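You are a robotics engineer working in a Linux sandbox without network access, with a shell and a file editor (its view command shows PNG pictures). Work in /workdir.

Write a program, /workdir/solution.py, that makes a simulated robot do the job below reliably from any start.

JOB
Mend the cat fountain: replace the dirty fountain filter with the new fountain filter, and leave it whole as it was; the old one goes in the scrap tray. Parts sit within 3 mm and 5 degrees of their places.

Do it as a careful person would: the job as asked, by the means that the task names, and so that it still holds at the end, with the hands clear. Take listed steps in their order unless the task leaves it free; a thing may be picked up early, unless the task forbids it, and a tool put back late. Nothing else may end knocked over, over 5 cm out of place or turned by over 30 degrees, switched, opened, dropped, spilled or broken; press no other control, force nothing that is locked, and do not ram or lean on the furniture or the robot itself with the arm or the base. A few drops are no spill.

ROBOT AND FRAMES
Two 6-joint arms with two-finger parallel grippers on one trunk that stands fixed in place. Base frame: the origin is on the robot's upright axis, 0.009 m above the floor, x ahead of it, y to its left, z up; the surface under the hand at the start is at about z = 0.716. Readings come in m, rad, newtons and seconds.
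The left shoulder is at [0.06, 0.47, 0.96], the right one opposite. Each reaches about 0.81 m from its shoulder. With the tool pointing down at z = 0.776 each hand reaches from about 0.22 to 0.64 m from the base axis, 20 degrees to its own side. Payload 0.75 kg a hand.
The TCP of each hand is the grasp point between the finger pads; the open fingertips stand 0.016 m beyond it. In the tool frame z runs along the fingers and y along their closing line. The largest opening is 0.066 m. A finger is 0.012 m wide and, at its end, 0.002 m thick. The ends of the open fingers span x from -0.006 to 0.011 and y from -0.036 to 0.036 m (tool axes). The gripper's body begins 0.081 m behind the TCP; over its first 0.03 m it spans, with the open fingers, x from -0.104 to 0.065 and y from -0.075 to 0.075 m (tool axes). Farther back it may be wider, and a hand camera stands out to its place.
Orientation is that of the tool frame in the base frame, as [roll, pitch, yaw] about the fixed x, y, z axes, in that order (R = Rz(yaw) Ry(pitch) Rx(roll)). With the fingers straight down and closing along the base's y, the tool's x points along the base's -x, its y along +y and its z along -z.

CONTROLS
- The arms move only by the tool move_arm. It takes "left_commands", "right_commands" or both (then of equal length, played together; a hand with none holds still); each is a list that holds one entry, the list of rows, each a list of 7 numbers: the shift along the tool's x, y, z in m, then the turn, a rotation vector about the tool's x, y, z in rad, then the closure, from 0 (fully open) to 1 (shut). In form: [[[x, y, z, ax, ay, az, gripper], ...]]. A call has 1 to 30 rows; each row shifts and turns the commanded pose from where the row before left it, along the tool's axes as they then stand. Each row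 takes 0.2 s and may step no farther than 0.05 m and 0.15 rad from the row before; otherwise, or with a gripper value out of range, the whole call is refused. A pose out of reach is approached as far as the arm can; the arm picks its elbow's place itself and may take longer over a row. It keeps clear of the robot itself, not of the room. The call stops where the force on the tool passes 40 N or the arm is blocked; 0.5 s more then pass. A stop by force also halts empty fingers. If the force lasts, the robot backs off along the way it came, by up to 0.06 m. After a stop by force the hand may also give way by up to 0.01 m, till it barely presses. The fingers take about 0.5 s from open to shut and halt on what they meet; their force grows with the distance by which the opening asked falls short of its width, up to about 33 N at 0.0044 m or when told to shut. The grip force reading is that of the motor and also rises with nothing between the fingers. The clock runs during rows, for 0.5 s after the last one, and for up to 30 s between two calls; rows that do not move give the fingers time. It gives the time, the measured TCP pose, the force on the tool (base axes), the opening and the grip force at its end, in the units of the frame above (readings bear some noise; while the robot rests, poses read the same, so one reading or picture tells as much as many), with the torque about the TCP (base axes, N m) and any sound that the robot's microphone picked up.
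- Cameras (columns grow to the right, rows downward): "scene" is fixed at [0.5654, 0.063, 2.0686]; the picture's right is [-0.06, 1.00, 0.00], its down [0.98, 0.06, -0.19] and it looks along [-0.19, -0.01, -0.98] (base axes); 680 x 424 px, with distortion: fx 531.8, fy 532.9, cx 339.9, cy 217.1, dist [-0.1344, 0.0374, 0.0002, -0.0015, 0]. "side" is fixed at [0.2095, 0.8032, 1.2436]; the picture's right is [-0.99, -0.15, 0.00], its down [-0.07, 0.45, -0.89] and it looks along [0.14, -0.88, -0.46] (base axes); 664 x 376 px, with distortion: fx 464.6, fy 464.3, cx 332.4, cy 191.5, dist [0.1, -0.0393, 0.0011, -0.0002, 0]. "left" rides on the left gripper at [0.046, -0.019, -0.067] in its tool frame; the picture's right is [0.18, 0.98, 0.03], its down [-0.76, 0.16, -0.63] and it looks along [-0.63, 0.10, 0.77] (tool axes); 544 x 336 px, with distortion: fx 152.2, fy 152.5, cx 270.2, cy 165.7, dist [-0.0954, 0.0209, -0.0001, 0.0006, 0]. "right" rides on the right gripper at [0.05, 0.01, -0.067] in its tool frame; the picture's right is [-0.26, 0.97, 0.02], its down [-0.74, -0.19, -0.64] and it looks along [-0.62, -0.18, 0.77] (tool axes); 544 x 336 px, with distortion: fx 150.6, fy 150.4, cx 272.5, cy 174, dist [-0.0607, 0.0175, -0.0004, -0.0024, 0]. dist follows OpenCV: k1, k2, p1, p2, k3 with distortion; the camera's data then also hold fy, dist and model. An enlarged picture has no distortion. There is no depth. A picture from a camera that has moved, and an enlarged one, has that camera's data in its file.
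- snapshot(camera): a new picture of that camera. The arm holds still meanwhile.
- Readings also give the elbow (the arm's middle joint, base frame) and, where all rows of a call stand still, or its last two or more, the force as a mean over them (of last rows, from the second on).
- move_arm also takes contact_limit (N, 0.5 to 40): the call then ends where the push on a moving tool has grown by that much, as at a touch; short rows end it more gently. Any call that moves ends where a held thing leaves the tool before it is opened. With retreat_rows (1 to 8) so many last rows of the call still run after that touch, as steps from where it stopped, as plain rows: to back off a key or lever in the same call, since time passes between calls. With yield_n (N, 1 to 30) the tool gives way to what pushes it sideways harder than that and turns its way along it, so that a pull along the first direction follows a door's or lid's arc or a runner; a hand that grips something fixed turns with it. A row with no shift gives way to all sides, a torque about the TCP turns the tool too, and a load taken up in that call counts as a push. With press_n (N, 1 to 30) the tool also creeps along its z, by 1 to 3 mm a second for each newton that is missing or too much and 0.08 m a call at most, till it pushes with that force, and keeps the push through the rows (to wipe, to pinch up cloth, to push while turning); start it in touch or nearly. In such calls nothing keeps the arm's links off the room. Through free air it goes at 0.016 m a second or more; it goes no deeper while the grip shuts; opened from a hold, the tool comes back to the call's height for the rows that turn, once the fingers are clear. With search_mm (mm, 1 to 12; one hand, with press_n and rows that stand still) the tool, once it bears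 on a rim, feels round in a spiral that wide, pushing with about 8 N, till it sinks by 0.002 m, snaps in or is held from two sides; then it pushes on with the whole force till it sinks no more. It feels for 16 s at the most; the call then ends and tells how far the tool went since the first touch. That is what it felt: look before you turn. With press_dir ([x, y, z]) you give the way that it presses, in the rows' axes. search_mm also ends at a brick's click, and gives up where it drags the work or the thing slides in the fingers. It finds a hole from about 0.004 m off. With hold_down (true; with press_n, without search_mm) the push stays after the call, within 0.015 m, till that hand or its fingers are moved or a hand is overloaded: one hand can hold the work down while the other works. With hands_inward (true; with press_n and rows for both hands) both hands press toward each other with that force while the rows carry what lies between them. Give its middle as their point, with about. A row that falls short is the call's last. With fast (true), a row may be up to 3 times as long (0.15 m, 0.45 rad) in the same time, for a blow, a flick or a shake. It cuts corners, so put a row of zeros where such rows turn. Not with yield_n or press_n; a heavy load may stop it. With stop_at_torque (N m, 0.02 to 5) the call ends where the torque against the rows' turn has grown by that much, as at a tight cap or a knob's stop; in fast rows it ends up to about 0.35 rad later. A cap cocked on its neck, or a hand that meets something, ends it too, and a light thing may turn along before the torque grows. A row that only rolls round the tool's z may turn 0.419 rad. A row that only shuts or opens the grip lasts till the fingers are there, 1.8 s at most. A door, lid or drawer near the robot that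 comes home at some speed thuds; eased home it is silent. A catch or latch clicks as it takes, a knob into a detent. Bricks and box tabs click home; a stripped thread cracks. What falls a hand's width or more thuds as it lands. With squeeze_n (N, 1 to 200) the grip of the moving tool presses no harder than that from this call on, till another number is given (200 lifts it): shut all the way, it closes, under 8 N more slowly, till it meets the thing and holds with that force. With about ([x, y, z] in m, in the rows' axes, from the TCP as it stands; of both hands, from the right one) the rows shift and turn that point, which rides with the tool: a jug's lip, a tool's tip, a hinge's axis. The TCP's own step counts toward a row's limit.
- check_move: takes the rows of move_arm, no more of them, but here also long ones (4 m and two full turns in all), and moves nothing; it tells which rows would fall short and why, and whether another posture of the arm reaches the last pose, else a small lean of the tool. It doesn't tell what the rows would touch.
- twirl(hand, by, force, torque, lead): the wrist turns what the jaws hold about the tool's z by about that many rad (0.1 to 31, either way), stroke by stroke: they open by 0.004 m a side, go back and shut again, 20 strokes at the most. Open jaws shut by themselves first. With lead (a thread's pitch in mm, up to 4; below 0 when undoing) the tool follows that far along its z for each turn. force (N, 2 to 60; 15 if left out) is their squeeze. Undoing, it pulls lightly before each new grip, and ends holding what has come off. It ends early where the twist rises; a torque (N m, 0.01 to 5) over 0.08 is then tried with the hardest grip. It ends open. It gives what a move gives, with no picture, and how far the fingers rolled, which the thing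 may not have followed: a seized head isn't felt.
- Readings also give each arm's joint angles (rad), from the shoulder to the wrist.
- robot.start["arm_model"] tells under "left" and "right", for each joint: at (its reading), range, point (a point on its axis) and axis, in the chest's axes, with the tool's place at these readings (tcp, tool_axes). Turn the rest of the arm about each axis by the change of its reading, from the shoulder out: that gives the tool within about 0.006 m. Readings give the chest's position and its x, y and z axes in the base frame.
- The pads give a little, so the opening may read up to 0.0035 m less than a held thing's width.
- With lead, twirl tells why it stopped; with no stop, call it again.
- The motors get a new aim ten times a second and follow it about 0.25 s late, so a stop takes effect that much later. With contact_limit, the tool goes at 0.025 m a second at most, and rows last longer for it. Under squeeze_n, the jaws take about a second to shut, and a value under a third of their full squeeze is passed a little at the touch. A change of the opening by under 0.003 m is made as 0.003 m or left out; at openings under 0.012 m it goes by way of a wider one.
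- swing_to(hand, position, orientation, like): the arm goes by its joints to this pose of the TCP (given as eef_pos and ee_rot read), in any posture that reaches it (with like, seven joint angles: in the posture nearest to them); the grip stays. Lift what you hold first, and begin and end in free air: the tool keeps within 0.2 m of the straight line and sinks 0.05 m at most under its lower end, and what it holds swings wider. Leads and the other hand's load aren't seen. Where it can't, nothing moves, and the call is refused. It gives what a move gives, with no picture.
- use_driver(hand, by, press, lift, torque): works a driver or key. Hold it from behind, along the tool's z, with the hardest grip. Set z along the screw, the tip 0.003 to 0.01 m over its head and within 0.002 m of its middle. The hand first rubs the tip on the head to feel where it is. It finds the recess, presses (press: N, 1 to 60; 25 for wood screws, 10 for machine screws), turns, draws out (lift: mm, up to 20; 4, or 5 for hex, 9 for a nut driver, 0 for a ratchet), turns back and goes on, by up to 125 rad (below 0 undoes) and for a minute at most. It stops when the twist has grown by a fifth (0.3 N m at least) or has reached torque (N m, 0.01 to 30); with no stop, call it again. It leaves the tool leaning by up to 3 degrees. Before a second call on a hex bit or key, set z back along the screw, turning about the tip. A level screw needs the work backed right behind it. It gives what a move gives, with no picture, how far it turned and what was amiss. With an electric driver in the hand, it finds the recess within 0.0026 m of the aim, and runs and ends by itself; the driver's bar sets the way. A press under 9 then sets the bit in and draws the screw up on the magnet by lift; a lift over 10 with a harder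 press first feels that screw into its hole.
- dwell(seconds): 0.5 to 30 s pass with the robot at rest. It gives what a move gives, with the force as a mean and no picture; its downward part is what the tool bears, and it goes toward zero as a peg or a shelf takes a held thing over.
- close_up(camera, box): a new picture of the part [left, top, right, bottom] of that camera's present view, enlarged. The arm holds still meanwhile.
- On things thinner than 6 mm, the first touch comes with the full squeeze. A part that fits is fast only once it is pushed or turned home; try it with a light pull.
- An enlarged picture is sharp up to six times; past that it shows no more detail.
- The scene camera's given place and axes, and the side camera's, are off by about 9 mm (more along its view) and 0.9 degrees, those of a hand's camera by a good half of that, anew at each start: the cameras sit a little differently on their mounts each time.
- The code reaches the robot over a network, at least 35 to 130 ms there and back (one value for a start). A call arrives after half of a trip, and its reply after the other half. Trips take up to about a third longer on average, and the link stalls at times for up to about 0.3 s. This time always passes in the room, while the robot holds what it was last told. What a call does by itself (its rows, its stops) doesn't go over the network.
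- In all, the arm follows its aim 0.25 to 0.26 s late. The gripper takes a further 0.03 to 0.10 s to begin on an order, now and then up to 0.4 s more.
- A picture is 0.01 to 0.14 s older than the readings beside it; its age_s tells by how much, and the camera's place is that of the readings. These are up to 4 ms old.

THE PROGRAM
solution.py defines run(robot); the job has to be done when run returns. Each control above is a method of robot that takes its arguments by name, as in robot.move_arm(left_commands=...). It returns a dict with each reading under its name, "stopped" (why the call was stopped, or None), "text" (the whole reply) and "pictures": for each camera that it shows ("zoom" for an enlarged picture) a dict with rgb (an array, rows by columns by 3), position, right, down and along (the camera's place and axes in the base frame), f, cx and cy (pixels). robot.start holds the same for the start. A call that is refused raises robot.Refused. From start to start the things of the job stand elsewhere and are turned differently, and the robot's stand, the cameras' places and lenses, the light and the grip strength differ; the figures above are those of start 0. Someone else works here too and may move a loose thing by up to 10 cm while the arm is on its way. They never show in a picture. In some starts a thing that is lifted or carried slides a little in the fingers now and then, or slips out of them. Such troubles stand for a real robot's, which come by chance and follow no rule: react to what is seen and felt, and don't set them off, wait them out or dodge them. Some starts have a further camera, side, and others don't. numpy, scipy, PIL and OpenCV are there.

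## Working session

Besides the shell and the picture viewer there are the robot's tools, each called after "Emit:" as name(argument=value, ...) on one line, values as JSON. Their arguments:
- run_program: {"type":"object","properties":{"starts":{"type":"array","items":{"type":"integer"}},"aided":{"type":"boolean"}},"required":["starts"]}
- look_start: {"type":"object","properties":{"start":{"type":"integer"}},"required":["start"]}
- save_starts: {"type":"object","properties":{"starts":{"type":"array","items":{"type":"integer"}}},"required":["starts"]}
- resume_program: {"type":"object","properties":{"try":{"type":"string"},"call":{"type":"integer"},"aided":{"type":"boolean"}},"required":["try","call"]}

Start 0 reads:
time: 0.0
left_eef_pos: [0.3198, 0.153, 1.0394]
left_ee_rot: [3.13, -0.007, -3.141]
left_contact_force: [-0.4, -0.8, -0.3]
left_torque: [-0.06, -0.01, 0.0]
left_gripper_width: 0.066
left_grasp_force: 0.0
left_joint angles: [0.885, 0.182, 0.0, 1.407, -0.002, 1.567, 0.883]
left_elbow: [0.1309, 0.383, 1.2441]
right_eef_pos: [0.3398, -0.0976, 1.0083]
right_ee_rot: [-3.131, -0.009, 3.142]
right_contact_force: [-0.4, -0.7, -0.4]
right_torque: [0.05, -0.07, 0.0]
right_gripper_width: 0.066
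right_grasp_force: 0.2
right_joint angles: [0.927, 0.389, 0.0, 1.206, 0.0, 1.562, 0.925]
right_elbow: [0.1612, -0.3352, 1.215]
chest position: [0.0, -0.0001, 0.9599]
chest axes: [[1.0, 0.0, 0.0], [0.0, 1.0, 0.0], [0.0, 0.0, 1.0]]
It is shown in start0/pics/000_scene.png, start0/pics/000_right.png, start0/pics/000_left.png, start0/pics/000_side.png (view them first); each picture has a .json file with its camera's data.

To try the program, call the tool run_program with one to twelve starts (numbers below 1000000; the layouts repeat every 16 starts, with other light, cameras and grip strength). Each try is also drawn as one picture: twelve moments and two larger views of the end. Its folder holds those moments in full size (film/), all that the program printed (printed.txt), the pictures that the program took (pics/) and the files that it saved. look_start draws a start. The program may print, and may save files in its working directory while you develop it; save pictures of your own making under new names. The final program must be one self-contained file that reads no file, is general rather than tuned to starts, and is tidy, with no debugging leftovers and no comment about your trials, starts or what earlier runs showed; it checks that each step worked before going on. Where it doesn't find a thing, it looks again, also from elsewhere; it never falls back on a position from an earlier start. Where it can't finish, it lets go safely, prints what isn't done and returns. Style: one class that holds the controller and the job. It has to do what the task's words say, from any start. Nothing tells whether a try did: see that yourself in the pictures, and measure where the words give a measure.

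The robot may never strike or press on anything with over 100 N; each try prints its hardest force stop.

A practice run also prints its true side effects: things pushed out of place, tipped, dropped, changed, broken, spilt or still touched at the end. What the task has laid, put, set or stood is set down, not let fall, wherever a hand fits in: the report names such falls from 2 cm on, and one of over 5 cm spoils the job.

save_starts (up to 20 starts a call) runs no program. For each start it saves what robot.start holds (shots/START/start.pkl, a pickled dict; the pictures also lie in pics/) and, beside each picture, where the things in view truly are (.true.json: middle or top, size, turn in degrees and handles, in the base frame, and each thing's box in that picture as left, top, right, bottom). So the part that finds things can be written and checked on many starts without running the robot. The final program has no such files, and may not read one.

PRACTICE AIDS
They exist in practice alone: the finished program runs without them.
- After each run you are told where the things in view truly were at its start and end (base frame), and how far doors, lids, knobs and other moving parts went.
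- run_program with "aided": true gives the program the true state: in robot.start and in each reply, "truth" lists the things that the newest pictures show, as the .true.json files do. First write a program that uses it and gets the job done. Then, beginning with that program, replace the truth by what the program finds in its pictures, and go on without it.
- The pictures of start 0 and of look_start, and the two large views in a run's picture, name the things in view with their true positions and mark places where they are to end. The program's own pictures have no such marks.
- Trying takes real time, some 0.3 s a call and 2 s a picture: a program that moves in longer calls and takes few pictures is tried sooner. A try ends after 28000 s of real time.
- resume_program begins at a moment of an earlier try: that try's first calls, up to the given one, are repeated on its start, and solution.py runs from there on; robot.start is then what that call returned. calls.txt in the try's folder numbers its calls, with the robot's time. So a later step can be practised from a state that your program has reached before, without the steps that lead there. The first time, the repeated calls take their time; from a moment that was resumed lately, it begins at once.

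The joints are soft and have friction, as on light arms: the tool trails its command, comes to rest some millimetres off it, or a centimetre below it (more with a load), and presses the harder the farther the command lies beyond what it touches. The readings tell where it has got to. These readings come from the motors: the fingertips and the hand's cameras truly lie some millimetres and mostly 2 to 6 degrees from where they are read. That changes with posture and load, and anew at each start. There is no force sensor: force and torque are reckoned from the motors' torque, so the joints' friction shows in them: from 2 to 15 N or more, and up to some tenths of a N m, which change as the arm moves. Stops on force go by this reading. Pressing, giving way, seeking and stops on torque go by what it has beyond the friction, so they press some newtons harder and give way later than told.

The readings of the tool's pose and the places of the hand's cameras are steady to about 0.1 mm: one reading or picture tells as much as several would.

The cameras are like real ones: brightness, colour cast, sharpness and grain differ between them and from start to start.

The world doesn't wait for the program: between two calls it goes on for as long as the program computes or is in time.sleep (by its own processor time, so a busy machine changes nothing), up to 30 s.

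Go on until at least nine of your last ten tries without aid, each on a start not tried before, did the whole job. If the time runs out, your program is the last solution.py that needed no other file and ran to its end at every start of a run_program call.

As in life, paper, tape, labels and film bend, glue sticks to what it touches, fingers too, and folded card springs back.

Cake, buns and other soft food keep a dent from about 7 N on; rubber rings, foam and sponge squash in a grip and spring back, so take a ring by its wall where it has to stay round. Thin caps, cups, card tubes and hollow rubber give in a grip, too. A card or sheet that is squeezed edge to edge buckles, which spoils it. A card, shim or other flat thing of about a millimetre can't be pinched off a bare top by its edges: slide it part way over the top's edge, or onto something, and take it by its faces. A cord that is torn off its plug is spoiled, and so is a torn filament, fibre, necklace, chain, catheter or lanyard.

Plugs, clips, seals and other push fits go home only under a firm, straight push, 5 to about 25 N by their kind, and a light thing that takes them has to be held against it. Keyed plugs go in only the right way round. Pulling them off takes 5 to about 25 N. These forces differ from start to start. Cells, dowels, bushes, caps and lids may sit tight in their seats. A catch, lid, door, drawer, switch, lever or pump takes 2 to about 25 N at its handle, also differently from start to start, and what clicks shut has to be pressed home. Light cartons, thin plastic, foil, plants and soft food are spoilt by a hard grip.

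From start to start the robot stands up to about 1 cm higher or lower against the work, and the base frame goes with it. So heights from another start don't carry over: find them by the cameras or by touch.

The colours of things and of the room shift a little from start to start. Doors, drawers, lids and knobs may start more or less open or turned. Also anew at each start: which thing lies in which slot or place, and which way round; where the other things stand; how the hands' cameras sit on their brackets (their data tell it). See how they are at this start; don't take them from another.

```bash
cd /workdir && ls -laR . | head -50 && for f in start0/pics/*.json; do echo $f; cat $f; echo; done; nproc; python3 -c "import cv2, scipy, numpy; print(cv2.__version__, scipy.__version__, numpy.__version__)"
```

```text
.:
total 16
drwxr-xr-x  4 agent agent 4096 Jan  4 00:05 .
drwxr-xr-x 22 root  root  4096 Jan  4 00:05 ..
drwxr-xr-x  2 agent agent 4096 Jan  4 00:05 pics
drwxr-xr-x  3 agent agent 4096 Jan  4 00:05 start0

./pics:
total 8
drwxr-xr-x 2 agent agent 4096 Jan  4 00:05 .
drwxr-xr-x 4 agent agent 4096 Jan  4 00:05 ..

./start0:
total 12
drwxr-xr-x 3 agent agent 4096 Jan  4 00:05 .
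drwxr-xr-x 4 agent agent 4096 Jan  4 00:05 ..
drwxr-xr-x 2 agent agent 4096 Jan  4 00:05 pics

./start0/pics:
total 1440
drwxr-xr-x 2 agent agent   4096 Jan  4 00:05 .
drwxr-xr-x 3 agent agent   4096 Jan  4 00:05 ..
-rw-r--r-- 1 agent agent    278 Jan  1  1970 000_left.json
-rw-r--r-- 1 agent agent 286721 Jan  1  1970 000_left.png
-rw-r--r-- 1 agent agent    281 Jan  1  1970 000_right.json
-rw-r--r-- 1 agent agent 278694 Jan  1  1970 000_right.png
-rw-r--r-- 1 agent agent    276 Jan  1  1970 000_scene.json
-rw-r--r-- 1 agent agent 457586 Jan  1  1970 000_scene.png
-rw-r--r-- 1 agent agent    274 Jan  1  1970 000_side.json
-rw-r--r-- 1 agent agent 415486 Jan  1  1970 000_side.png
start0/pics/000_left.json
{"position": [0.2747, 0.1329, 1.1059], "right": [-0.1862, 0.9825, -0.0123], "down": [0.7627, 0.1524, 0.6286], "along": [0.6194, 0.1077, -0.7776], "f": 152.2, "cx": 270.2, "cy": 165.7, "fy": 152.5, "dist": [-0.0954, 0.0209, -0.0001, 0.0006, 0], "model": "radial", "age_s": 0.118}
start0/pics/000_right.json
{"position": [0.2907, -0.0872, 1.0758], "right": [0.2582, 0.9655, -0.0327], "down": [0.7494, -0.1789, 0.6375], "along": [0.6096, -0.1891, -0.7699], "f": 150.6, "cx": 272.5, "cy": 174.0, "fy": 150.4, "dist": [-0.0607, 0.0175, -0.0004, -0.0024, 0], "model": "radial", "age_s": 0.113}
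start0/pics/000_scene.json
{"position": [0.5654, 0.063, 2.0686], "right": [-0.0645, 0.9979, 0.0], "down": [0.9798, 0.0633, -0.1898], "along": [-0.1894, -0.0122, -0.9818], "f": 531.8, "cx": 339.9, "cy": 217.1, "fy": 532.9, "dist": [-0.1344, 0.0374, 0.0002, -0.0015, 0], "model": "radial", "age_s": 0.093}
start0/pics/000_side.json
{"position": [0.2095, 0.8032, 1.2436], "right": [-0.988, -0.1542, 0.0], "down": [-0.0703, 0.4506, -0.8899], "along": [0.1372, -0.8793, -0.4561], "f": 464.6, "cx": 332.4, "cy": 191.5, "fy": 464.3, "dist": [0.1, -0.0393, 0.0011, -0.0002, 0], "model": "radial", "age_s": 0.112}
2
4.12.0 1.16.1 2.3.5
```

View /workdir/start0/pics/000_scene.png

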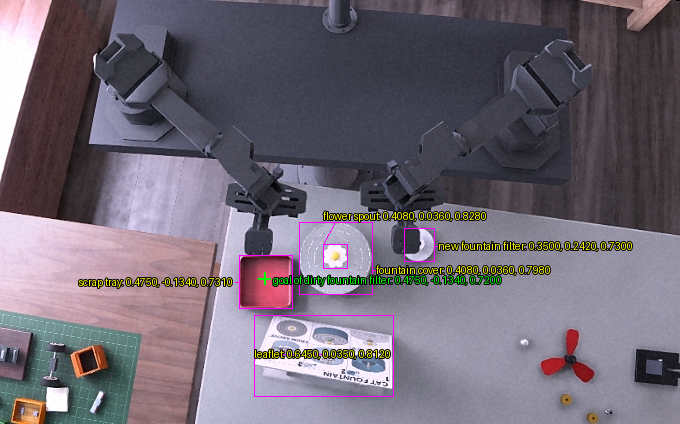

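View /workdir/start0/pics/000_side.png

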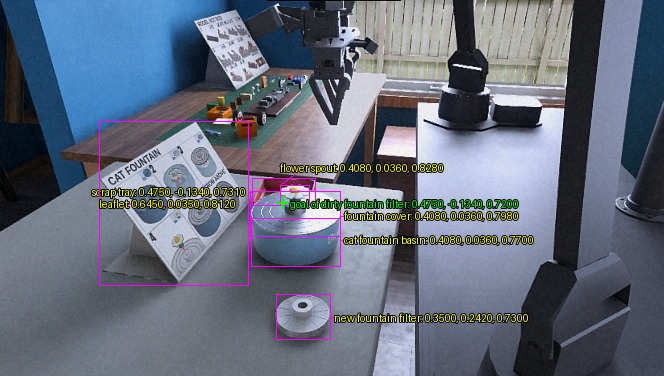

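View /workdir/start0/pics/000_left.png

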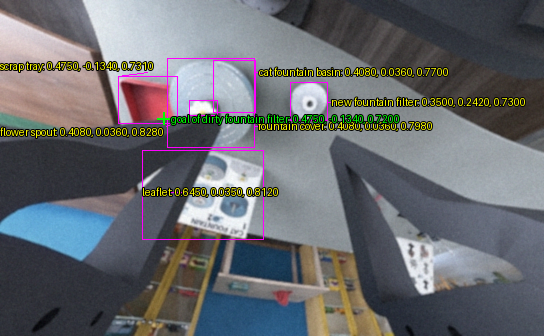

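View /workdir/start0/pics/000_right.png

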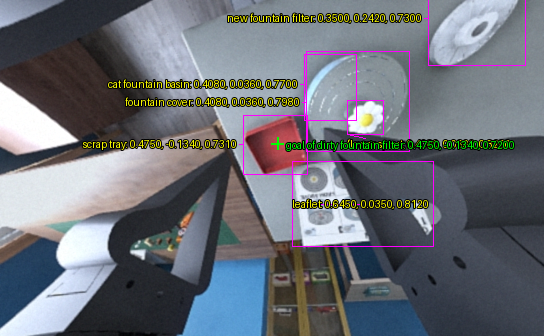

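Emit:
save_starts(starts=[0,1,2,3,4,5,6,7,8,9,10,11,12,13,14,15])

```text
shots/0: start.pkl, pics/000_scene.true.json, pics/000_right.true.json, pics/000_left.true.json, pics/000_side.true.json
shots/1: start.pkl, pics/000_scene.true.json, pics/000_right.true.json, pics/000_left.true.json, pics/000_side.true.json
shots/2: start.pkl, pics/000_scene.true.json, pics/000_right.true.json, pics/000_left.true.json, pics/000_side.true.json
shots/3: start.pkl, pics/000_scene.true.json, pics/000_right.true.json, pics/000_left.true.json, pics/000_side.true.json
shots/4: start.pkl, pics/000_scene.true.json, pics/000_right.true.json, pics/000_left.true.json, pics/000_side.true.json
shots/5: start.pkl, pics/000_scene.true.json, pics/000_right.true.json, pics/000_left.true.json, pics/000_side.true.json
shots/6: start.pkl, pics/000_scene.true.json, pics/000_right.true.json, pics/000_left.true.json, pics/000_side.true.json
shots/7: start.pkl, pics/000_scene.true.json, pics/000_right.true.json, pics/000_left.true.json, pics/000_side.true.json
shots/8: start.pkl, pics/000_scene.true.json, pics/000_right.true.json, pics/000_left.true.json, pics/000_side.true.json
shots/9: start.pkl, pics/000_scene.true.json, pics/000_right.true.json, pics/000_left.true.json, pics/000_side.true.json
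shots/10: start.pkl, pics/000_scene.true.json, pics/000_right.true.json, pics/000_left.true.json, pics/000_side.true.json
shots/11: start.pkl, pics/000_scene.true.json, pics/000_right.true.json, pics/000_left.true.json, pics/000_side.true.json
shots/12: start.pkl, pics/000_scene.true.json, pics/000_right.true.json, pics/000_left.true.json, pics/000_side.true.json
shots/13: start.pkl, pics/000_scene.true.json, pics/000_right.true.json, pics/000_left.true.json, pics/000_side.true.json
shots/14: start.pkl, pics/000_scene.true.json, pics/000_right.true.json, pics/000_left.true.json, pics/000_side.true.json
shots/15: start.pkl, pics/000_scene.true.json, pics/000_right.true.json, pics/000_left.true.json, pics/000_side.true.json
```

```bash
cd /workdir && ls -R . | head -60
```

```text
.:
pics
shots
start0

./pics:

./shots:
0
1
10
11
12
13
14
15
2
3
4
5
6
7
8
9

./shots/0:
pics
start.pkl

./shots/0/pics:
000_left.json
000_left.png
000_left.true.json
000_right.json
000_right.png
000_right.true.json
000_scene.json
000_scene.png
000_scene.true.json
000_side.json
000_side.png
000_side.true.json

./shots/1:
pics
start.pkl

./shots/1/pics:
000_left.json
000_left.png
000_left.true.json
000_right.json
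000_right.png
000_right.true.json
000_scene.json
000_scene.png
000_scene.true.json
000_side.json
000_side.png
000_side.true.json
```

```bash
cd /workdir && cat shots/0/pics/000_scene.true.json; echo; cat shots/0/pics/000_side.true.json; echo; python3 -c "
import pickle
d=pickle.load(open('shots/0/start.pkl','rb'))
for k,v in d.items():
    if k=='pictures':
        for c,p in v.items(): print(c,{a:(b if a!='rgb' else b.shape) for a,b in p.items()})
    else: print(k,v)
"
```

```text
{"time_s": 0.0, "things": [{"name": "cat fountain basin", "centre": [0.408, 0.036, 0.77], "size": [0.172, 0.172, 0.107], "yaw": -103.0, "tilt": 0, "foot_top_z": [0.716, 0.823]}, {"name": "new fountain filter", "centre": [0.35, 0.242, 0.73], "size": [0.086, 0.086, 0.027], "yaw": 140.0, "tilt": 0, "foot_top_z": [0.716, 0.743], "box": [404, 228, 434, 261]}, {"name": "fountain cover", "centre": [0.408, 0.036, 0.798], "size": [0.176, 0.176, 0.026], "yaw": -103.0, "tilt": 0, "foot_top_z": [0.785, 0.811], "box": [299, 222, 372, 294]}, {"name": "flower spout", "centre": [0.408, 0.036, 0.828], "size": [0.055, 0.055, 0.032], "yaw": -103.0, "tilt": 0, "foot_top_z": [0.812, 0.844], "box": [323, 244, 347, 268]}, {"name": "scrap", "top": [0.475, -0.134, 0.72], "size": [0.124, 0.124], "yaw": -85.0}, {"name": "scrap tray", "centre": [0.475, -0.134, 0.731], "size": [0.13, 0.13, 0.03], "yaw": -85.0, "tilt": 0, "foot_top_z": [0.716, 0.746], "box": [239, 255, 292, 308]}, {"name": "leaflet", "centre": [0.645, 0.035, 0.812], "size": [0.3, 0.15, 0.192], "yaw": -95.0, "tilt": 0, "foot_top_z": [0.716, 0.908], "box": [254, 315, 393, 396]}]}
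{"time_s": 0.0, "things": [{"name": "cat fountain basin", "centre": [0.408, 0.036, 0.77], "size": [0.172, 0.172, 0.107], "yaw": -103.0, "tilt": 0, "foot_top_z": [0.716, 0.823], "box": [251, 218, 340, 266]}, {"name": "new fountain filter", "centre": [0.35, 0.242, 0.73], "size": [0.086, 0.086, 0.027], "yaw": 140.0, "tilt": 0, "foot_top_z": [0.716, 0.743], "box": [276, 294, 330, 339]}, {"name": "fountain cover", "centre": [0.408, 0.036, 0.798], "size": [0.176, 0.176, 0.026], "yaw": -103.0, "tilt": 0, "foot_top_z": [0.785, 0.811], "box": [250, 191, 340, 236]}, {"name": "flower spout", "centre": [0.408, 0.036, 0.828], "size": [0.055, 0.055, 0.032], "yaw": -103.0, "tilt": 0, "foot_top_z": [0.812, 0.844], "box": [280, 185, 309, 205]}, {"name": "scrap", "top": [0.475, -0.134, 0.72], "size": [0.124, 0.124], "yaw": -85.0}, {"name": "scrap tray", "centre": [0.475, -0.134, 0.731], "size": [0.13, 0.13, 0.03], "yaw": -85.0, "tilt": 0, "foot_top_z": [0.716, 0.746], "box": [252, 178, 315, 205]}, {"name": "leaflet", "centre": [0.645, 0.035, 0.812], "size": [0.3, 0.15, 0.192], "yaw": -95.0, "tilt": 0, "foot_top_z": [0.716, 0.908], "box": [99, 121, 248, 285]}]}
stopped None
text time: 0.0
left_eef_pos: [0.3198, 0.153, 1.0394]
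left_ee_rot: [3.13, -0.007, -3.141]
left_contact_force: [-0.4, -0.8, -0.3]
left_torque: [-0.06, -0.01, 0.0]
left_gripper_width: 0.066
left_grasp_force: 0.0
left_joint angles: [0.885, 0.182, 0.0, 1.407, -0.002, 1.567, 0.883]
left_elbow: [0.1309, 0.383, 1.2441]
right_eef_pos: [0.3398, -0.0976, 1.0083]
right_ee_rot: [-3.131, -0.009, 3.142]
right_contact_force: [-0.4, -0.7, -0.4]
right_torque: [0.05, -0.07, 0.0]
right_gripper_width: 0.066
right_grasp_force: 0.2
right_joint angles: [0.927, 0.389, 0.0, 1.206, 0.0, 1.562, 0.925]
right_elbow: [0.1612, -0.3352, 1.215]
chest position: [0.0, -0.0001, 0.9599]
chest axes: [[1.0, 0.0, 0.0], [0.0, 1.0, 0.0], [0.0, 0.0, 1.0]]
time 0.0
left_eef_pos [0.3198, 0.153, 1.0394]
left_ee_rot [3.13, -0.007, -3.141]
left_contact_force [-0.4, -0.8, -0.3]
left_torque [-0.06, -0.01, 0.0]
left_gripper_width 0.066
left_grasp_force 0.0
left_joint angles [0.885, 0.182, 0.0, 1.407, -0.002, 1.567, 0.883]
left_elbow [0.1309, 0.383, 1.2441]
right_eef_pos [0.3398, -0.0976, 1.0083]
right_ee_rot [-3.131, -0.009, 3.142]
right_contact_force [-0.4, -0.7, -0.4]
right_torque [0.05, -0.07, 0.0]
right_gripper_width 0.066
right_grasp_force 0.2
right_joint angles [0.927, 0.389, 0.0, 1.206, 0.0, 1.562, 0.925]
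right_elbow [0.1612, -0.3352, 1.215]
chest position [0.0, -0.0001, 0.9599]
chest axes [[1.0, 0.0, 0.0], [0.0, 1.0, 0.0], [0.0, 0.0, 1.0]]
scene {'position': array([0.5654, 0.063 , 2.0686]), 'right': array([-0.0645,  0.9979,  0.    ]), 'down': array([ 0.9798,  0.0633, -0.1898]), 'along': array([-0.1894, -0.0122, -0.9818]), 'f': 531.8, 'cx': 339.9, 'cy': 217.1, 'fy': 532.9, 'dist': array([-0.1344,  0.0374,  0.0002, -0.0015,  0.    ]), 'model': 'radial', 'age_s': 0.093, 'rgb': (424, 680, 3)}
right {'position': array([ 0.2907, -0.0872,  1.0758]), 'right': array([ 0.2582,  0.9655, -0.0327]), 'down': array([ 0.7494, -0.1789,  0.6375]), 'along': array([ 0.6096, -0.1891, -0.7699]), 'f': 150.6, 'cx': 272.5, 'cy': 174.0, 'fy': 150.4, 'dist': array([-0.0607,  0.0175, -0.0004, -0.0024,  0.    ]), 'model': 'radial', 'age_s': 0.113, 'rgb': (336, 544, 3)}
left {'position': array([0.2747, 0.1329, 1.1059]), 'right': array([-0.1862,  0.9825, -0.0123]), 'down': array([0.7627, 0.1524, 0.6286]), 'along': array([ 0.6194,  0.1077, -0.7776]), 'f': 152.2, 'cx': 270.2, 'cy': 165.7, 'fy': 152.5, 'dist': array([-0.0954,  0.0209, -0.0001,  0.0006,  0.    ]), 'model': 'radial', 'age_s': 0.118, 'rgb': (336, 544, 3)}
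side {'position': array([0.2095, 0.8032, 1.2436]), 'right': array([-0.988 , -0.1542,  0.    ]), 'down': array([-0.0703,  0.4506, -0.8899]), 'along': array([ 0.1372, -0.8793, -0.4561]), 'f': 464.6, 'cx': 332.4, 'cy': 191.5, 'fy': 464.3, 'dist': array([ 0.1   , -0.0393,  0.0011, -0.0002,  0.    ]), 'model': 'radial', 'age_s': 0.112, 'rgb': (376, 664, 3)}
arm_model {'left': {'at': [0.88506, 0.18169, 0.0, 1.40639, -0.00157, 1.56783, 0.88366], 'range': [[-3.05433, 3.05433], [-1.81514, 1.22173], [0.0, 0.0], [0.03491, 3.10669], [-3.05433, 3.05433], [-1.8326, 2.19911], [-3.05433, 3.05433]], 'point': [[0.06, 0.47, -0.048], [0.06, 0.47, 0.0], [0.06, 0.47, 0.0], [0.1314, 0.3827, 0.2843], [0.258, 0.2279, 0.2808], [0.3213, 0.1505, 0.2791], [0.3205, 0.1518, 0.1744]], 'axis': [[0.0, 0.0, -1.0], [0.774, 0.6332, 0.0], [0.0, 0.0, 0.0], [0.774, 0.6332, 0.0], [-0.6331, 0.7739, 0.0173], [0.774, 0.6332, 0.0015], [0.008, -0.0121, 0.9999]], 'slides': [False, False, False, False, False, False, False], 'tcp': [0.3198, 0.153, 0.0794], 'tool_axes': [[-1.0, 0.0007, 0.0072], [0.0008, 0.9999, 0.0121], [-0.0072, 0.0121, -0.9999]]}, 'right': {'at': [0.92642, 0.38851, 0.0, 1.20585, 0.00017, 1.56155, 0.92555], 'range': [[-3.05433, 3.05433], [-1.81514, 1.22173], [0.0, 0.0], [0.03491, 3.10669], [-3.05433, 3.05433], [-1.8326, 2.19911], [-3.05433, 3.05433]], 'point': [[0.06, -0.47, -0.0481], [0.06, -0.47, 0.0], [0.06, -0.47, 0.0], [0.1614, -0.3351, 0.2551], [0.2815, -0.1752, 0.2504], [0.3415, -0.0953, 0.248], [0.3406, -0.0965, 0.1433]], 'axis': [[0.0, 0.0, 1.0], [-0.7995, 0.6007, 0.0], [0.0, 0.0, 0.0], [-0.7995, 0.6007, 0.0], [0.6005, 0.7993, -0.0236], [-0.7995, 0.6007, 0.0002], [-0.0088, -0.0113, -0.9999]], 'slides': [False, False, False, False, False, False, False], 'tcp': [0.3399, -0.0975, 0.0483], 'tool_axes':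 [[-1.0, -0.0001, 0.008], [-0.0002, 0.9999, -0.0113], [-0.008, -0.0113, -0.9999]]}}
```

```bash
cd /workdir && python3 -c "
import json,pickle
for s in range(16):
    seen={}
    for c in ['scene','side','left','right']:
        try: t=json.load(open(f'shots/{s}/pics/000_{c}.true.json'))
        except Exception as e: print('no',c); continue
        t=t if isinstance(t,list) else t.get('things',t)
        for o in t: seen[o['name']]=o
    d=pickle.load(open(f'shots/{s}/start.pkl','rb'))
    print(s, d['pictures']['scene']['position'],d['pictures']['scene']['f'],d['pictures']['side']['position'] if 'side' in d['pictures'] else None, d['left_eef_pos'],d['right_eef_pos'])
    for n,o in seen.items(): print('   ',{k:v for k,v in o.items() if k!='box'})
" | cut -c1-220
```

```text
0 [0.5654 0.063  2.0686] 531.8 [0.2095 0.8032 1.2436] [0.3198, 0.153, 1.0394] [0.3398, -0.0976, 1.0083]
    {'name': 'cat fountain basin', 'centre': [0.408, 0.036, 0.77], 'size': [0.172, 0.172, 0.107], 'yaw': -103.0, 'tilt': 0, 'foot_top_z': [0.716, 0.823]}
    {'name': 'new fountain filter', 'centre': [0.35, 0.242, 0.73], 'size': [0.086, 0.086, 0.027], 'yaw': 140.0, 'tilt': 0, 'foot_top_z': [0.716, 0.743]}
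    {'name': 'fountain cover', 'centre': [0.408, 0.036, 0.798], 'size': [0.176, 0.176, 0.026], 'yaw': -103.0, 'tilt': 0, 'foot_top_z': [0.785, 0.811]}
    {'name': 'flower spout', 'centre': [0.408, 0.036, 0.828], 'size': [0.055, 0.055, 0.032], 'yaw': -103.0, 'tilt': 0, 'foot_top_z': [0.812, 0.844]}
    {'name': 'scrap', 'top': [0.475, -0.134, 0.72], 'size': [0.124, 0.124], 'yaw': -85.0}
    {'name': 'scrap tray', 'centre': [0.475, -0.134, 0.731], 'size': [0.13, 0.13, 0.03], 'yaw': -85.0, 'tilt': 0, 'foot_top_z': [0.716, 0.746]}
    {'name': 'leaflet', 'centre': [0.645, 0.035, 0.812], 'size': [0.3, 0.15, 0.192], 'yaw': -95.0, 'tilt': 0, 'foot_top_z': [0.716, 0.908]}
1 [ 0.4432 -0.2761  1.7002] 448.8 [-0.0193  0.4921  1.1185] [0.353, 0.0284, 0.9702] [0.4003, -0.394, 1.035]
    {'name': 'cat fountain basin', 'centre': [0.435, -0.15, 0.775], 'size': [0.172, 0.172, 0.107], 'yaw': -90.0, 'tilt': 0, 'foot_top_z': [0.721, 0.828]}
    {'name': 'new fountain filter', 'centre': [0.464, 0.003, 0.735], 'size': [0.086, 0.086, 0.027], 'yaw': 97.0, 'tilt': 0, 'foot_top_z': [0.721, 0.748]}
    {'name': 'fountain cover', 'centre': [0.435, -0.15, 0.804], 'size': [0.176, 0.176, 0.026], 'yaw': -90.0, 'tilt': 0, 'foot_top_z': [0.791, 0.817]}
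    {'name': 'flower spout', 'centre': [0.435, -0.15, 0.833], 'size': [0.055, 0.055, 0.032], 'yaw': -90.0, 'tilt': 0, 'foot_top_z': [0.817, 0.849]}
    {'name': 'scrap', 'top': [0.356, -0.328, 0.725], 'size': [0.124, 0.124], 'yaw': -95.0}
    {'name': 'scrap tray', 'centre': [0.356, -0.328, 0.736], 'size': [0.13, 0.13, 0.03], 'yaw': -95.0, 'tilt': 0, 'foot_top_z': [0.721, 0.751]}
    {'name': 'leaflet', 'centre': [0.646, -0.291, 0.817], 'size': [0.3, 0.15, 0.192], 'yaw': -87.0, 'tilt': 0, 'foot_top_z': [0.721, 0.913]}
    {'name': 'nose cone', 'centre': [0.534, 0.346, 0.731], 'size': [0.022, 0.022, 0.019], 'yaw': -94.0, 'tilt': 0, 'foot_top_z': [0.721, 0.74]}
2 [ 0.2207 -0.0956  2.1176] 526.5 [ 0.1938 -0.8371  1.103 ] [0.3241, 0.143, 1.0016] [0.3841, -0.1646, 0.9769]
    {'name': 'cat fountain basin', 'centre': [0.389, 0.027, 0.781], 'size': [0.172, 0.172, 0.107], 'yaw': -72.0, 'tilt': 0, 'foot_top_z': [0.728, 0.835]}
    {'name': 'new fountain filter', 'centre': [0.312, 0.219, 0.741], 'size': [0.086, 0.086, 0.027], 'yaw': 85.0, 'tilt': 0, 'foot_top_z': [0.728, 0.755]}
    {'name': 'fountain cover', 'centre': [0.389, 0.027, 0.81], 'size': [0.176, 0.176, 0.026], 'yaw': -72.0, 'tilt': 0, 'foot_top_z': [0.797, 0.823]}
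    {'name': 'flower spout', 'centre': [0.389, 0.027, 0.839], 'size': [0.055, 0.055, 0.032], 'yaw': -72.0, 'tilt': 0, 'foot_top_z': [0.823, 0.855]}
    {'name': 'scrap', 'top': [0.465, -0.217, 0.732], 'size': [0.124, 0.124], 'yaw': -102.0}
    {'name': 'scrap tray', 'centre': [0.465, -0.217, 0.743], 'size': [0.13, 0.13, 0.03], 'yaw': -102.0, 'tilt': 0, 'foot_top_z': [0.728, 0.758]}
    {'name': 'leaflet', 'centre': [0.599, 0.042, 0.823], 'size': [0.3, 0.15, 0.192], 'yaw': -77.0, 'tilt': 0, 'foot_top_z': [0.728, 0.919]}
3 [-0.1388  0.0993  1.9647] 526.5 [0.2779 1.0678 1.3306] [0.3343, 0.1171, 1.0311] [0.385, -0.1625, 0.9711]
    {'name': 'cat fountain basin', 'centre': [0.425, -0.001, 0.775], 'size': [0.172, 0.172, 0.107], 'yaw': -115.0, 'tilt': 0, 'foot_top_z': [0.721, 0.828]}
    {'name': 'new fountain filter', 'centre': [0.34, 0.19, 0.735], 'size': [0.086, 0.086, 0.027], 'yaw': 67.0, 'tilt': 0, 'foot_top_z': [0.721, 0.748]}
    {'name': 'fountain cover', 'centre': [0.425, -0.001, 0.803], 'size': [0.176, 0.176, 0.026], 'yaw': -115.0, 'tilt': 0, 'foot_top_z': [0.79, 0.816]}
    {'name': 'flower spout', 'centre': [0.425, -0.001, 0.833], 'size': [0.055, 0.055, 0.032], 'yaw': -115.0, 'tilt': 0, 'foot_top_z': [0.817, 0.849]}
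    {'name': 'scrap', 'top': [0.389, -0.182, 0.725], 'size': [0.124, 0.124], 'yaw': -107.0}
    {'name': 'scrap tray', 'centre': [0.389, -0.182, 0.736], 'size': [0.13, 0.13, 0.03], 'yaw': -107.0, 'tilt': 0, 'foot_top_z': [0.721, 0.751]}
    {'name': 'leaflet', 'centre': [0.635, -0.027, 0.817], 'size': [0.3, 0.15, 0.192], 'yaw': -103.0, 'tilt': 0, 'foot_top_z': [0.721, 0.913]}
4 [0.4221 0.1    1.751 ] 438.9 [ 0.0454 -0.7457  1.1825] [0.2634, 0.1216, 1.0767] [0.3231, -0.1438, 1.0451]
    {'name': 'cat fountain basin', 'centre': [0.424, -0.008, 0.777], 'size': [0.172, 0.172, 0.107], 'yaw': -78.0, 'tilt': 0, 'foot_top_z': [0.723, 0.83]}
    {'name': 'new fountain filter', 'centre': [0.289, 0.197, 0.737], 'size': [0.086, 0.086, 0.027], 'yaw': 36.0, 'tilt': 0, 'foot_top_z': [0.723, 0.75]}
    {'name': 'fountain cover', 'centre': [0.424, -0.008, 0.805], 'size': [0.176, 0.176, 0.026], 'yaw': -78.0, 'tilt': 0, 'foot_top_z': [0.792, 0.818]}
    {'name': 'flower spout', 'centre': [0.424, -0.008, 0.835], 'size': [0.055, 0.055, 0.032], 'yaw': -78.0, 'tilt': 0, 'foot_top_z': [0.819, 0.851]}
    {'name': 'scrap', 'top': [0.508, -0.181, 0.727], 'size': [0.124, 0.124], 'yaw': -87.0}
    {'name': 'scrap tray', 'centre': [0.508, -0.181, 0.738], 'size': [0.13, 0.13, 0.03], 'yaw': -87.0, 'tilt': 0, 'foot_top_z': [0.723, 0.753]}
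5 [ 0.5033 -0.0896  1.704 ] 517.9 [ 0.0895 -0.7486  1.1517] [0.3321, 0.1239, 1.0376] [0.2698, -0.1067, 1.0758]
    {'name': 'cat fountain basin', 'centre': [0.355, -0.015, 0.774], 'size': [0.172, 0.172, 0.107], 'yaw': -110.0, 'tilt': 0, 'foot_top_z': [0.72, 0.827]}
    {'name': 'new fountain filter', 'centre': [0.372, 0.199, 0.734], 'size': [0.086, 0.086, 0.027], 'yaw': 22.0, 'tilt': 0, 'foot_top_z': [0.72, 0.747]}
    {'name': 'fountain cover', 'centre': [0.355, -0.015, 0.802], 'size': [0.176, 0.176, 0.026], 'yaw': -110.0, 'tilt': 0, 'foot_top_z': [0.789, 0.815]}
    {'name': 'flower spout', 'centre': [0.355, -0.015, 0.832], 'size': [0.055, 0.055, 0.032], 'yaw': -110.0, 'tilt': 0, 'foot_top_z': [0.816, 0.848]}
    {'name': 'scrap', 'top': [0.408, -0.198, 0.724], 'size': [0.124, 0.124], 'yaw': -107.0}
    {'name': 'leaflet', 'centre': [0.596, 0.077, 0.816], 'size': [0.3, 0.15, 0.192], 'yaw': -89.0, 'tilt': 0, 'foot_top_z': [0.72, 0.912]}
    {'name': 'scrap tray', 'centre': [0.408, -0.198, 0.735], 'size': [0.13, 0.13, 0.03], 'yaw': -107.0, 'tilt': 0, 'foot_top_z': [0.72, 0.75]}
6 [0.5398 0.1696 1.7111] 467.4 [-0.3579  0.2567  1.1497] [0.3449, 0.3489, 1.0808] [0.2899, -0.0026, 1.0456]
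    {'name': 'cat fountain basin', 'centre': [0.377, 0.204, 0.784], 'size': [0.172, 0.172, 0.107], 'yaw': -74.0, 'tilt': 0, 'foot_top_z': [0.731, 0.838]}
    {'name': 'new fountain filter', 'centre': [0.363, 0.378, 0.744], 'size': [0.086, 0.086, 0.027], 'yaw': -143.0, 'tilt': 0, 'foot_top_z': [0.731, 0.758]}
    {'name': 'fountain cover', 'centre': [0.377, 0.204, 0.813], 'size': [0.176, 0.176, 0.026], 'yaw': -74.0, 'tilt': 0, 'foot_top_z': [0.8, 0.826]}
    {'name': 'flower spout', 'centre': [0.377, 0.204, 0.842], 'size': [0.055, 0.055, 0.032], 'yaw': -74.0, 'tilt': 0, 'foot_top_z': [0.826, 0.858]}
    {'name': 'scrap', 'top': [0.447, 0.008, 0.735], 'size': [0.124, 0.124], 'yaw': -88.0}
    {'name': 'scrap tray', 'centre': [0.447, 0.008, 0.746], 'size': [0.13, 0.13, 0.03], 'yaw': -88.0, 'tilt': 0, 'foot_top_z': [0.731, 0.761]}
    {'name': 'leaflet', 'centre': [0.632, 0.331, 0.827], 'size': [0.3, 0.15, 0.192], 'yaw': -51.0, 'tilt': 0, 'foot_top_z': [0.731, 0.923]}
7 [ 0.3467 -0.2252  1.6976] 523.7 [-0.207   0.3677  1.07  ] [0.351, 0.0482, 0.9962] [0.4296, -0.3877, 1.0602]
    {'name': 'cat fountain basin', 'centre': [0.365, -0.112, 0.772], 'size': [0.172, 0.172, 0.107], 'yaw': -85.0, 'tilt': 0, 'foot_top_z': [0.719, 0.826]}
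    {'name': 'new fountain filter', 'centre': [0.429, 0.06, 0.732], 'size': [0.086, 0.086, 0.027], 'yaw': -154.0, 'tilt': 0, 'foot_top_z': [0.719, 0.746]}
    {'name': 'fountain cover', 'centre': [0.365, -0.112, 0.801], 'size': [0.176, 0.176, 0.026], 'yaw': -85.0, 'tilt': 0, 'foot_top_z': [0.788, 0.814]}
    {'name': 'flower spout', 'centre': [0.365, -0.112, 0.831], 'size': [0.055, 0.055, 0.032], 'yaw': -85.0, 'tilt': 0, 'foot_top_z': [0.815, 0.847]}
    {'name': 'scrap', 'top': [0.365, -0.321, 0.723], 'size': [0.124, 0.124], 'yaw': -111.0}
    {'name': 'scrap tray', 'centre': [0.365, -0.321, 0.734], 'size': [0.13, 0.13, 0.03], 'yaw': -111.0, 'tilt': 0, 'foot_top_z': [0.719, 0.749]}
    {'name': 'leaflet', 'centre': [0.676, -0.084, 0.815], 'size': [0.3, 0.15, 0.192], 'yaw': -81.0, 'tilt': 0, 'foot_top_z': [0.719, 0.911]}
    {'name': 'nose cone', 'centre': [0.578, 0.285, 0.728], 'size': [0.022, 0.022, 0.019], 'yaw': -155.0, 'tilt': 0, 'foot_top_z': [0.719, 0.738]}
8 [0.6046 0.0461 1.7476] 454.8 [0.2898 0.7824 1.235 ] [0.3353, 0.1152, 0.9799] [0.3149, -0.1622, 1.0414]
    {'name': 'cat fountain basin', 'centre': [0.409, -0.024, 0.784], 'size': [0.172, 0.172, 0.107], 'yaw': -52.0, 'tilt': 0, 'foot_top_z': [0.731, 0.838]}
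    {'name': 'new fountain filter', 'centre': [0.314, 0.212, 0.744], 'size': [0.086, 0.086, 0.027], 'yaw': -32.0, 'tilt': 0, 'foot_top_z': [0.731, 0.758]}
    {'name': 'fountain cover', 'centre': [0.409, -0.024, 0.813], 'size': [0.176, 0.176, 0.026], 'yaw': -52.0, 'tilt': 0, 'foot_top_z': [0.8, 0.826]}
    {'name': 'flower spout', 'centre': [0.409, -0.024, 0.842], 'size': [0.055, 0.055, 0.032], 'yaw': -52.0, 'tilt': 0, 'foot_top_z': [0.826, 0.858]}
    {'name': 'scrap', 'top': [0.491, -0.197, 0.735], 'size': [0.124, 0.124], 'yaw': -70.0}
    {'name': 'scrap tray', 'centre': [0.491, -0.197, 0.746], 'size': [0.13, 0.13, 0.03], 'yaw': -70.0, 'tilt': 0, 'foot_top_z': [0.731, 0.761]}
    {'name': 'leaflet', 'centre': [0.728, 0.027, 0.827], 'size': [0.3, 0.15, 0.192], 'yaw': -96.0, 'tilt': 0, 'foot_top_z': [0.731, 0.922]}
    {'name': 'nose cone', 'centre': [0.491, 0.439, 0.74], 'size': [0.022, 0.022, 0.019], 'yaw': -50.0, 'tilt': 0, 'foot_top_z': [0.731, 0.75]}
9 [ 0.2484 -0.013   1.7284] 521.3 [-0.1687  0.421   1.2378] [0.3307, 0.1269, 1.0188] [0.3367, -0.1093, 1.0184]
    {'name': 'cat fountain basin', 'centre': [0.453, -0.004, 0.786], 'size': [0.172, 0.172, 0.107], 'yaw': -104.0, 'tilt': 0, 'foot_top_z': [0.733, 0.84]}
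    {'name': 'new fountain filter', 'centre': [0.497, 0.264, 0.746], 'size': [0.086, 0.086, 0.027], 'yaw': 140.0, 'tilt': 0, 'foot_top_z': [0.733, 0.76]}
    {'name': 'fountain cover', 'centre': [0.453, -0.004, 0.815], 'size': [0.176, 0.176, 0.026], 'yaw': -104.0, 'tilt': 0, 'foot_top_z': [0.802, 0.828]}
    {'name': 'flower spout', 'centre': [0.453, -0.004, 0.844], 'size': [0.055, 0.055, 0.032], 'yaw': -104.0, 'tilt': 0, 'foot_top_z': [0.828, 0.86]}
    {'name': 'scrap', 'top': [0.555, -0.221, 0.737], 'size': [0.124, 0.124], 'yaw': -110.0}
    {'name': 'scrap tray', 'centre': [0.555, -0.221, 0.748], 'size': [0.13, 0.13, 0.03], 'yaw': -110.0, 'tilt': 0, 'foot_top_z': [0.733, 0.763]}
10 [0.294  0.3155 1.6843] 400.5 [-0.2267 -0.3874  1.2396] [0.2708, 0.1048, 1.0888] [0.3207, -0.1507, 1.0517]
    {'name': 'cat fountain basin', 'centre': [0.366, -0.008, 0.782], 'size': [0.172, 0.172, 0.107], 'yaw': -96.0, 'tilt': 0, 'foot_top_z': [0.729, 0.836]}
    {'name': 'new fountain filter', 'centre': [0.474, 0.215, 0.742], 'size': [0.086, 0.086, 0.027], 'yaw': 104.0, 'tilt': 0, 'foot_top_z': [0.729, 0.756]}
    {'name': 'fountain cover', 'centre': [0.366, -0.008, 0.811], 'size': [0.176, 0.176, 0.026], 'yaw': -96.0, 'tilt': 0, 'foot_top_z': [0.798, 0.824]}
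    {'name': 'flower spout', 'centre': [0.366, -0.008, 0.84], 'size': [0.055, 0.055, 0.032], 'yaw': -96.0, 'tilt': 0, 'foot_top_z': [0.824, 0.856]}
    {'name': 'scrap', 'top': [0.508, -0.2, 0.733], 'size': [0.124, 0.124], 'yaw': -85.0}
    {'name': 'scrap tray', 'centre': [0.508, -0.2, 0.744], 'size': [0.13, 0.13, 0.03], 'yaw': -85.0, 'tilt': 0, 'foot_top_z': [0.729, 0.759]}
11 [ 0.2843 -0.1484  1.6876] 495.8 [-0.2041  0.3411  1.1016] [0.3999, 0.1208, 0.965] [0.3248, -0.1414, 1.0278]
    {'name': 'cat fountain basin', 'centre': [0.424, -0.032, 0.77], 'size': [0.172, 0.172, 0.107], 'yaw': -84.0, 'tilt': 0, 'foot_top_z': [0.717, 0.824]}
    {'name': 'new fountain filter', 'centre': [0.379, 0.166, 0.73], 'size': [0.086, 0.086, 0.027], 'yaw': -17.0, 'tilt': 0, 'foot_top_z': [0.717, 0.744]}
    {'name': 'fountain cover', 'centre': [0.424, -0.032, 0.799], 'size': [0.176, 0.176, 0.026], 'yaw': -84.0, 'tilt': 0, 'foot_top_z': [0.786, 0.812]}
    {'name': 'flower spout', 'centre': [0.424, -0.032, 0.828], 'size': [0.055, 0.055, 0.032], 'yaw': -84.0, 'tilt': 0, 'foot_top_z': [0.812, 0.844]}
    {'name': 'scrap', 'top': [0.513, -0.237, 0.721], 'size': [0.124, 0.124], 'yaw': -97.0}
    {'name': 'leaflet', 'centre': [0.723, 0.089, 0.812], 'size': [0.3, 0.15, 0.192], 'yaw': -55.0, 'tilt': 0, 'foot_top_z': [0.717, 0.908]}
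    {'name': 'scrap tray', 'centre': [0.513, -0.237, 0.732], 'size': [0.13, 0.13, 0.03], 'yaw': -97.0, 'tilt': 0, 'foot_top_z': [0.717, 0.747]}
    {'name': 'nose cone', 'centre': [0.511, 0.415, 0.726], 'size': [0.022, 0.022, 0.019], 'yaw': -90.0, 'tilt': 0, 'foot_top_z': [0.717, 0.736]}
12 [ 0.174  -0.0173  1.6769] 498.8 [ 0.7168 -0.7161  1.0448] [0.4419, 0.2852, 1.0038] [0.2737, -0.0977, 1.0659]
    {'name': 'cat fountain basin', 'centre': [0.327, 0.027, 0.778], 'size': [0.172, 0.172, 0.107], 'yaw': -32.0, 'tilt': 0, 'foot_top_z': [0.724, 0.831]}
    {'name': 'new fountain filter', 'centre': [0.471, 0.17, 0.738], 'size': [0.086, 0.086, 0.027], 'yaw': -75.0, 'tilt': 0, 'foot_top_z': [0.724, 0.751]}
    {'name': 'fountain cover', 'centre': [0.327, 0.027, 0.807], 'size': [0.176, 0.176, 0.026], 'yaw': -32.0, 'tilt': 0, 'foot_top_z': [0.794, 0.82]}
    {'name': 'flower spout', 'centre': [0.327, 0.027, 0.836], 'size': [0.055, 0.055, 0.032], 'yaw': -32.0, 'tilt': 0, 'foot_top_z': [0.82, 0.852]}
    {'name': 'scrap', 'top': [0.574, 0.0, 0.728], 'size': [0.124, 0.124], 'yaw': -37.0}
    {'name': 'leaflet', 'centre': [0.654, 0.248, 0.82], 'size': [0.3, 0.15, 0.192], 'yaw': -35.0, 'tilt': 0, 'foot_top_z': [0.724, 0.916]}
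    {'name': 'scrap tray', 'centre': [0.574, 0.0, 0.739], 'size': [0.13, 0.13, 0.03], 'yaw': -37.0, 'tilt': 0, 'foot_top_z': [0.724, 0.754]}
13 [ 0.468  -0.2343  2.0757] 531.8 [-0.2165 -0.5295  1.2375] [0.3365, 0.1093, 1.0324] [0.3305, -0.1274, 1.0099]
    {'name': 'cat fountain basin', 'centre': [0.359, -0.004, 0.787], 'size': [0.172, 0.172, 0.107], 'yaw': -86.0, 'tilt': 0, 'foot_top_z': [0.734, 0.841]}
    {'name': 'new fountain filter', 'centre': [0.522, 0.19, 0.747], 'size': [0.086, 0.086, 0.027], 'yaw': 91.0, 'tilt': 0, 'foot_top_z': [0.734, 0.761]}
    {'name': 'fountain cover', 'centre': [0.359, -0.004, 0.816], 'size': [0.176, 0.176, 0.026], 'yaw': -86.0, 'tilt': 0, 'foot_top_z': [0.803, 0.829]}
    {'name': 'flower spout', 'centre': [0.359, -0.004, 0.845], 'size': [0.055, 0.055, 0.032], 'yaw': -86.0, 'tilt': 0, 'foot_top_z': [0.829, 0.861]}
    {'name': 'scrap', 'top': [0.424, -0.228, 0.738], 'size': [0.124, 0.124], 'yaw': -112.0}
    {'name': 'scrap tray', 'centre': [0.424, -0.228, 0.749], 'size': [0.13, 0.13, 0.03], 'yaw': -112.0, 'tilt': 0, 'foot_top_z': [0.734, 0.764]}
    {'name': 'leaflet', 'centre': [0.624, -0.154, 0.829], 'size': [0.3, 0.15, 0.192], 'yaw': -108.0, 'tilt': 0, 'foot_top_z': [0.734, 0.925]}
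14 [0.5119 0.1086 1.7129] 414.9 [0.3778 0.6761 1.2568] [0.3498, 0.0559, 1.0171] [0.3002, -0.1879, 1.0857]
    {'name': 'cat fountain basin', 'centre': [0.468, -0.108, 0.784], 'size': [0.172, 0.172, 0.107], 'yaw': -78.0, 'tilt': 0, 'foot_top_z': [0.731, 0.838]}
    {'name': 'new fountain filter', 'centre': [0.364, 0.129, 0.744], 'size': [0.086, 0.086, 0.027], 'yaw': 24.0, 'tilt': 0, 'foot_top_z': [0.731, 0.758]}
    {'name': 'fountain cover', 'centre': [0.468, -0.108, 0.813], 'size': [0.176, 0.176, 0.026], 'yaw': -78.0, 'tilt': 0, 'foot_top_z': [0.8, 0.826]}
    {'name': 'flower spout', 'centre': [0.468, -0.108, 0.842], 'size': [0.055, 0.055, 0.032], 'yaw': -78.0, 'tilt': 0, 'foot_top_z': [0.826, 0.858]}
    {'name': 'scrap', 'top': [0.387, -0.267, 0.735], 'size': [0.124, 0.124], 'yaw': -95.0}
    {'name': 'scrap tray', 'centre': [0.387, -0.267, 0.746], 'size': [0.13, 0.13, 0.03], 'yaw': -95.0, 'tilt': 0, 'foot_top_z': [0.731, 0.761]}
15 [0.3427 0.0155 1.7497] 531.8 [ 0.2459 -0.6684  1.2009] [0.366, 0.3502, 1.1052] [0.3486, -0.0581, 0.9776]
    {'name': 'cat fountain basin', 'centre': [0.404, 0.126, 0.783], 'size': [0.172, 0.172, 0.107], 'yaw': -91.0, 'tilt': 0, 'foot_top_z': [0.729, 0.836]}
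    {'name': 'new fountain filter', 'centre': [0.389, 0.338, 0.743], 'size': [0.086, 0.086, 0.027], 'yaw': 47.0, 'tilt': 0, 'foot_top_z': [0.729, 0.756]}
    {'name': 'fountain cover', 'centre': [0.404, 0.126, 0.812], 'size': [0.176, 0.176, 0.026], 'yaw': -91.0, 'tilt': 0, 'foot_top_z': [0.799, 0.825]}
    {'name': 'flower spout', 'centre': [0.404, 0.126, 0.841], 'size': [0.055, 0.055, 0.032], 'yaw': -91.0, 'tilt': 0, 'foot_top_z': [0.825, 0.857]}
    {'name': 'scrap', 'top': [0.504, -0.116, 0.733], 'size': [0.124, 0.124], 'yaw': -64.0}
    {'name': 'scrap tray', 'centre': [0.504, -0.116, 0.744], 'size': [0.13, 0.13, 0.03], 'yaw': -64.0, 'tilt': 0, 'foot_top_z': [0.729, 0.759]}
    {'name': 'leaflet', 'centre': [0.71, 0.152, 0.825], 'size': [0.3, 0.15, 0.192], 'yaw': -76.0, 'tilt': 0, 'foot_top_z': [0.729, 0.921]}
```

```bash
cd /workdir && mkdir -p v && python3 -c "
from PIL import Image
for k in range(4):
    W=Image.new('RGB',(1360,848))
    for i in range(4):
        im=Image.open(f'shots/{k*4+i}/pics/000_scene.png'); print(im.size)
        W.paste(im,((i%2)*680,(i//2)*424))
    W.save(f'v/scene{k}.png')
"
```

```text
(680, 424)
(680, 424)
(680, 424)
(680, 424)
(680, 424)
(680, 424)
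(680, 424)
(680, 424)
(680, 424)
(680, 424)
(680, 424)
(680, 424)
(680, 424)
(680, 424)
(680, 424)
(680, 424)
```

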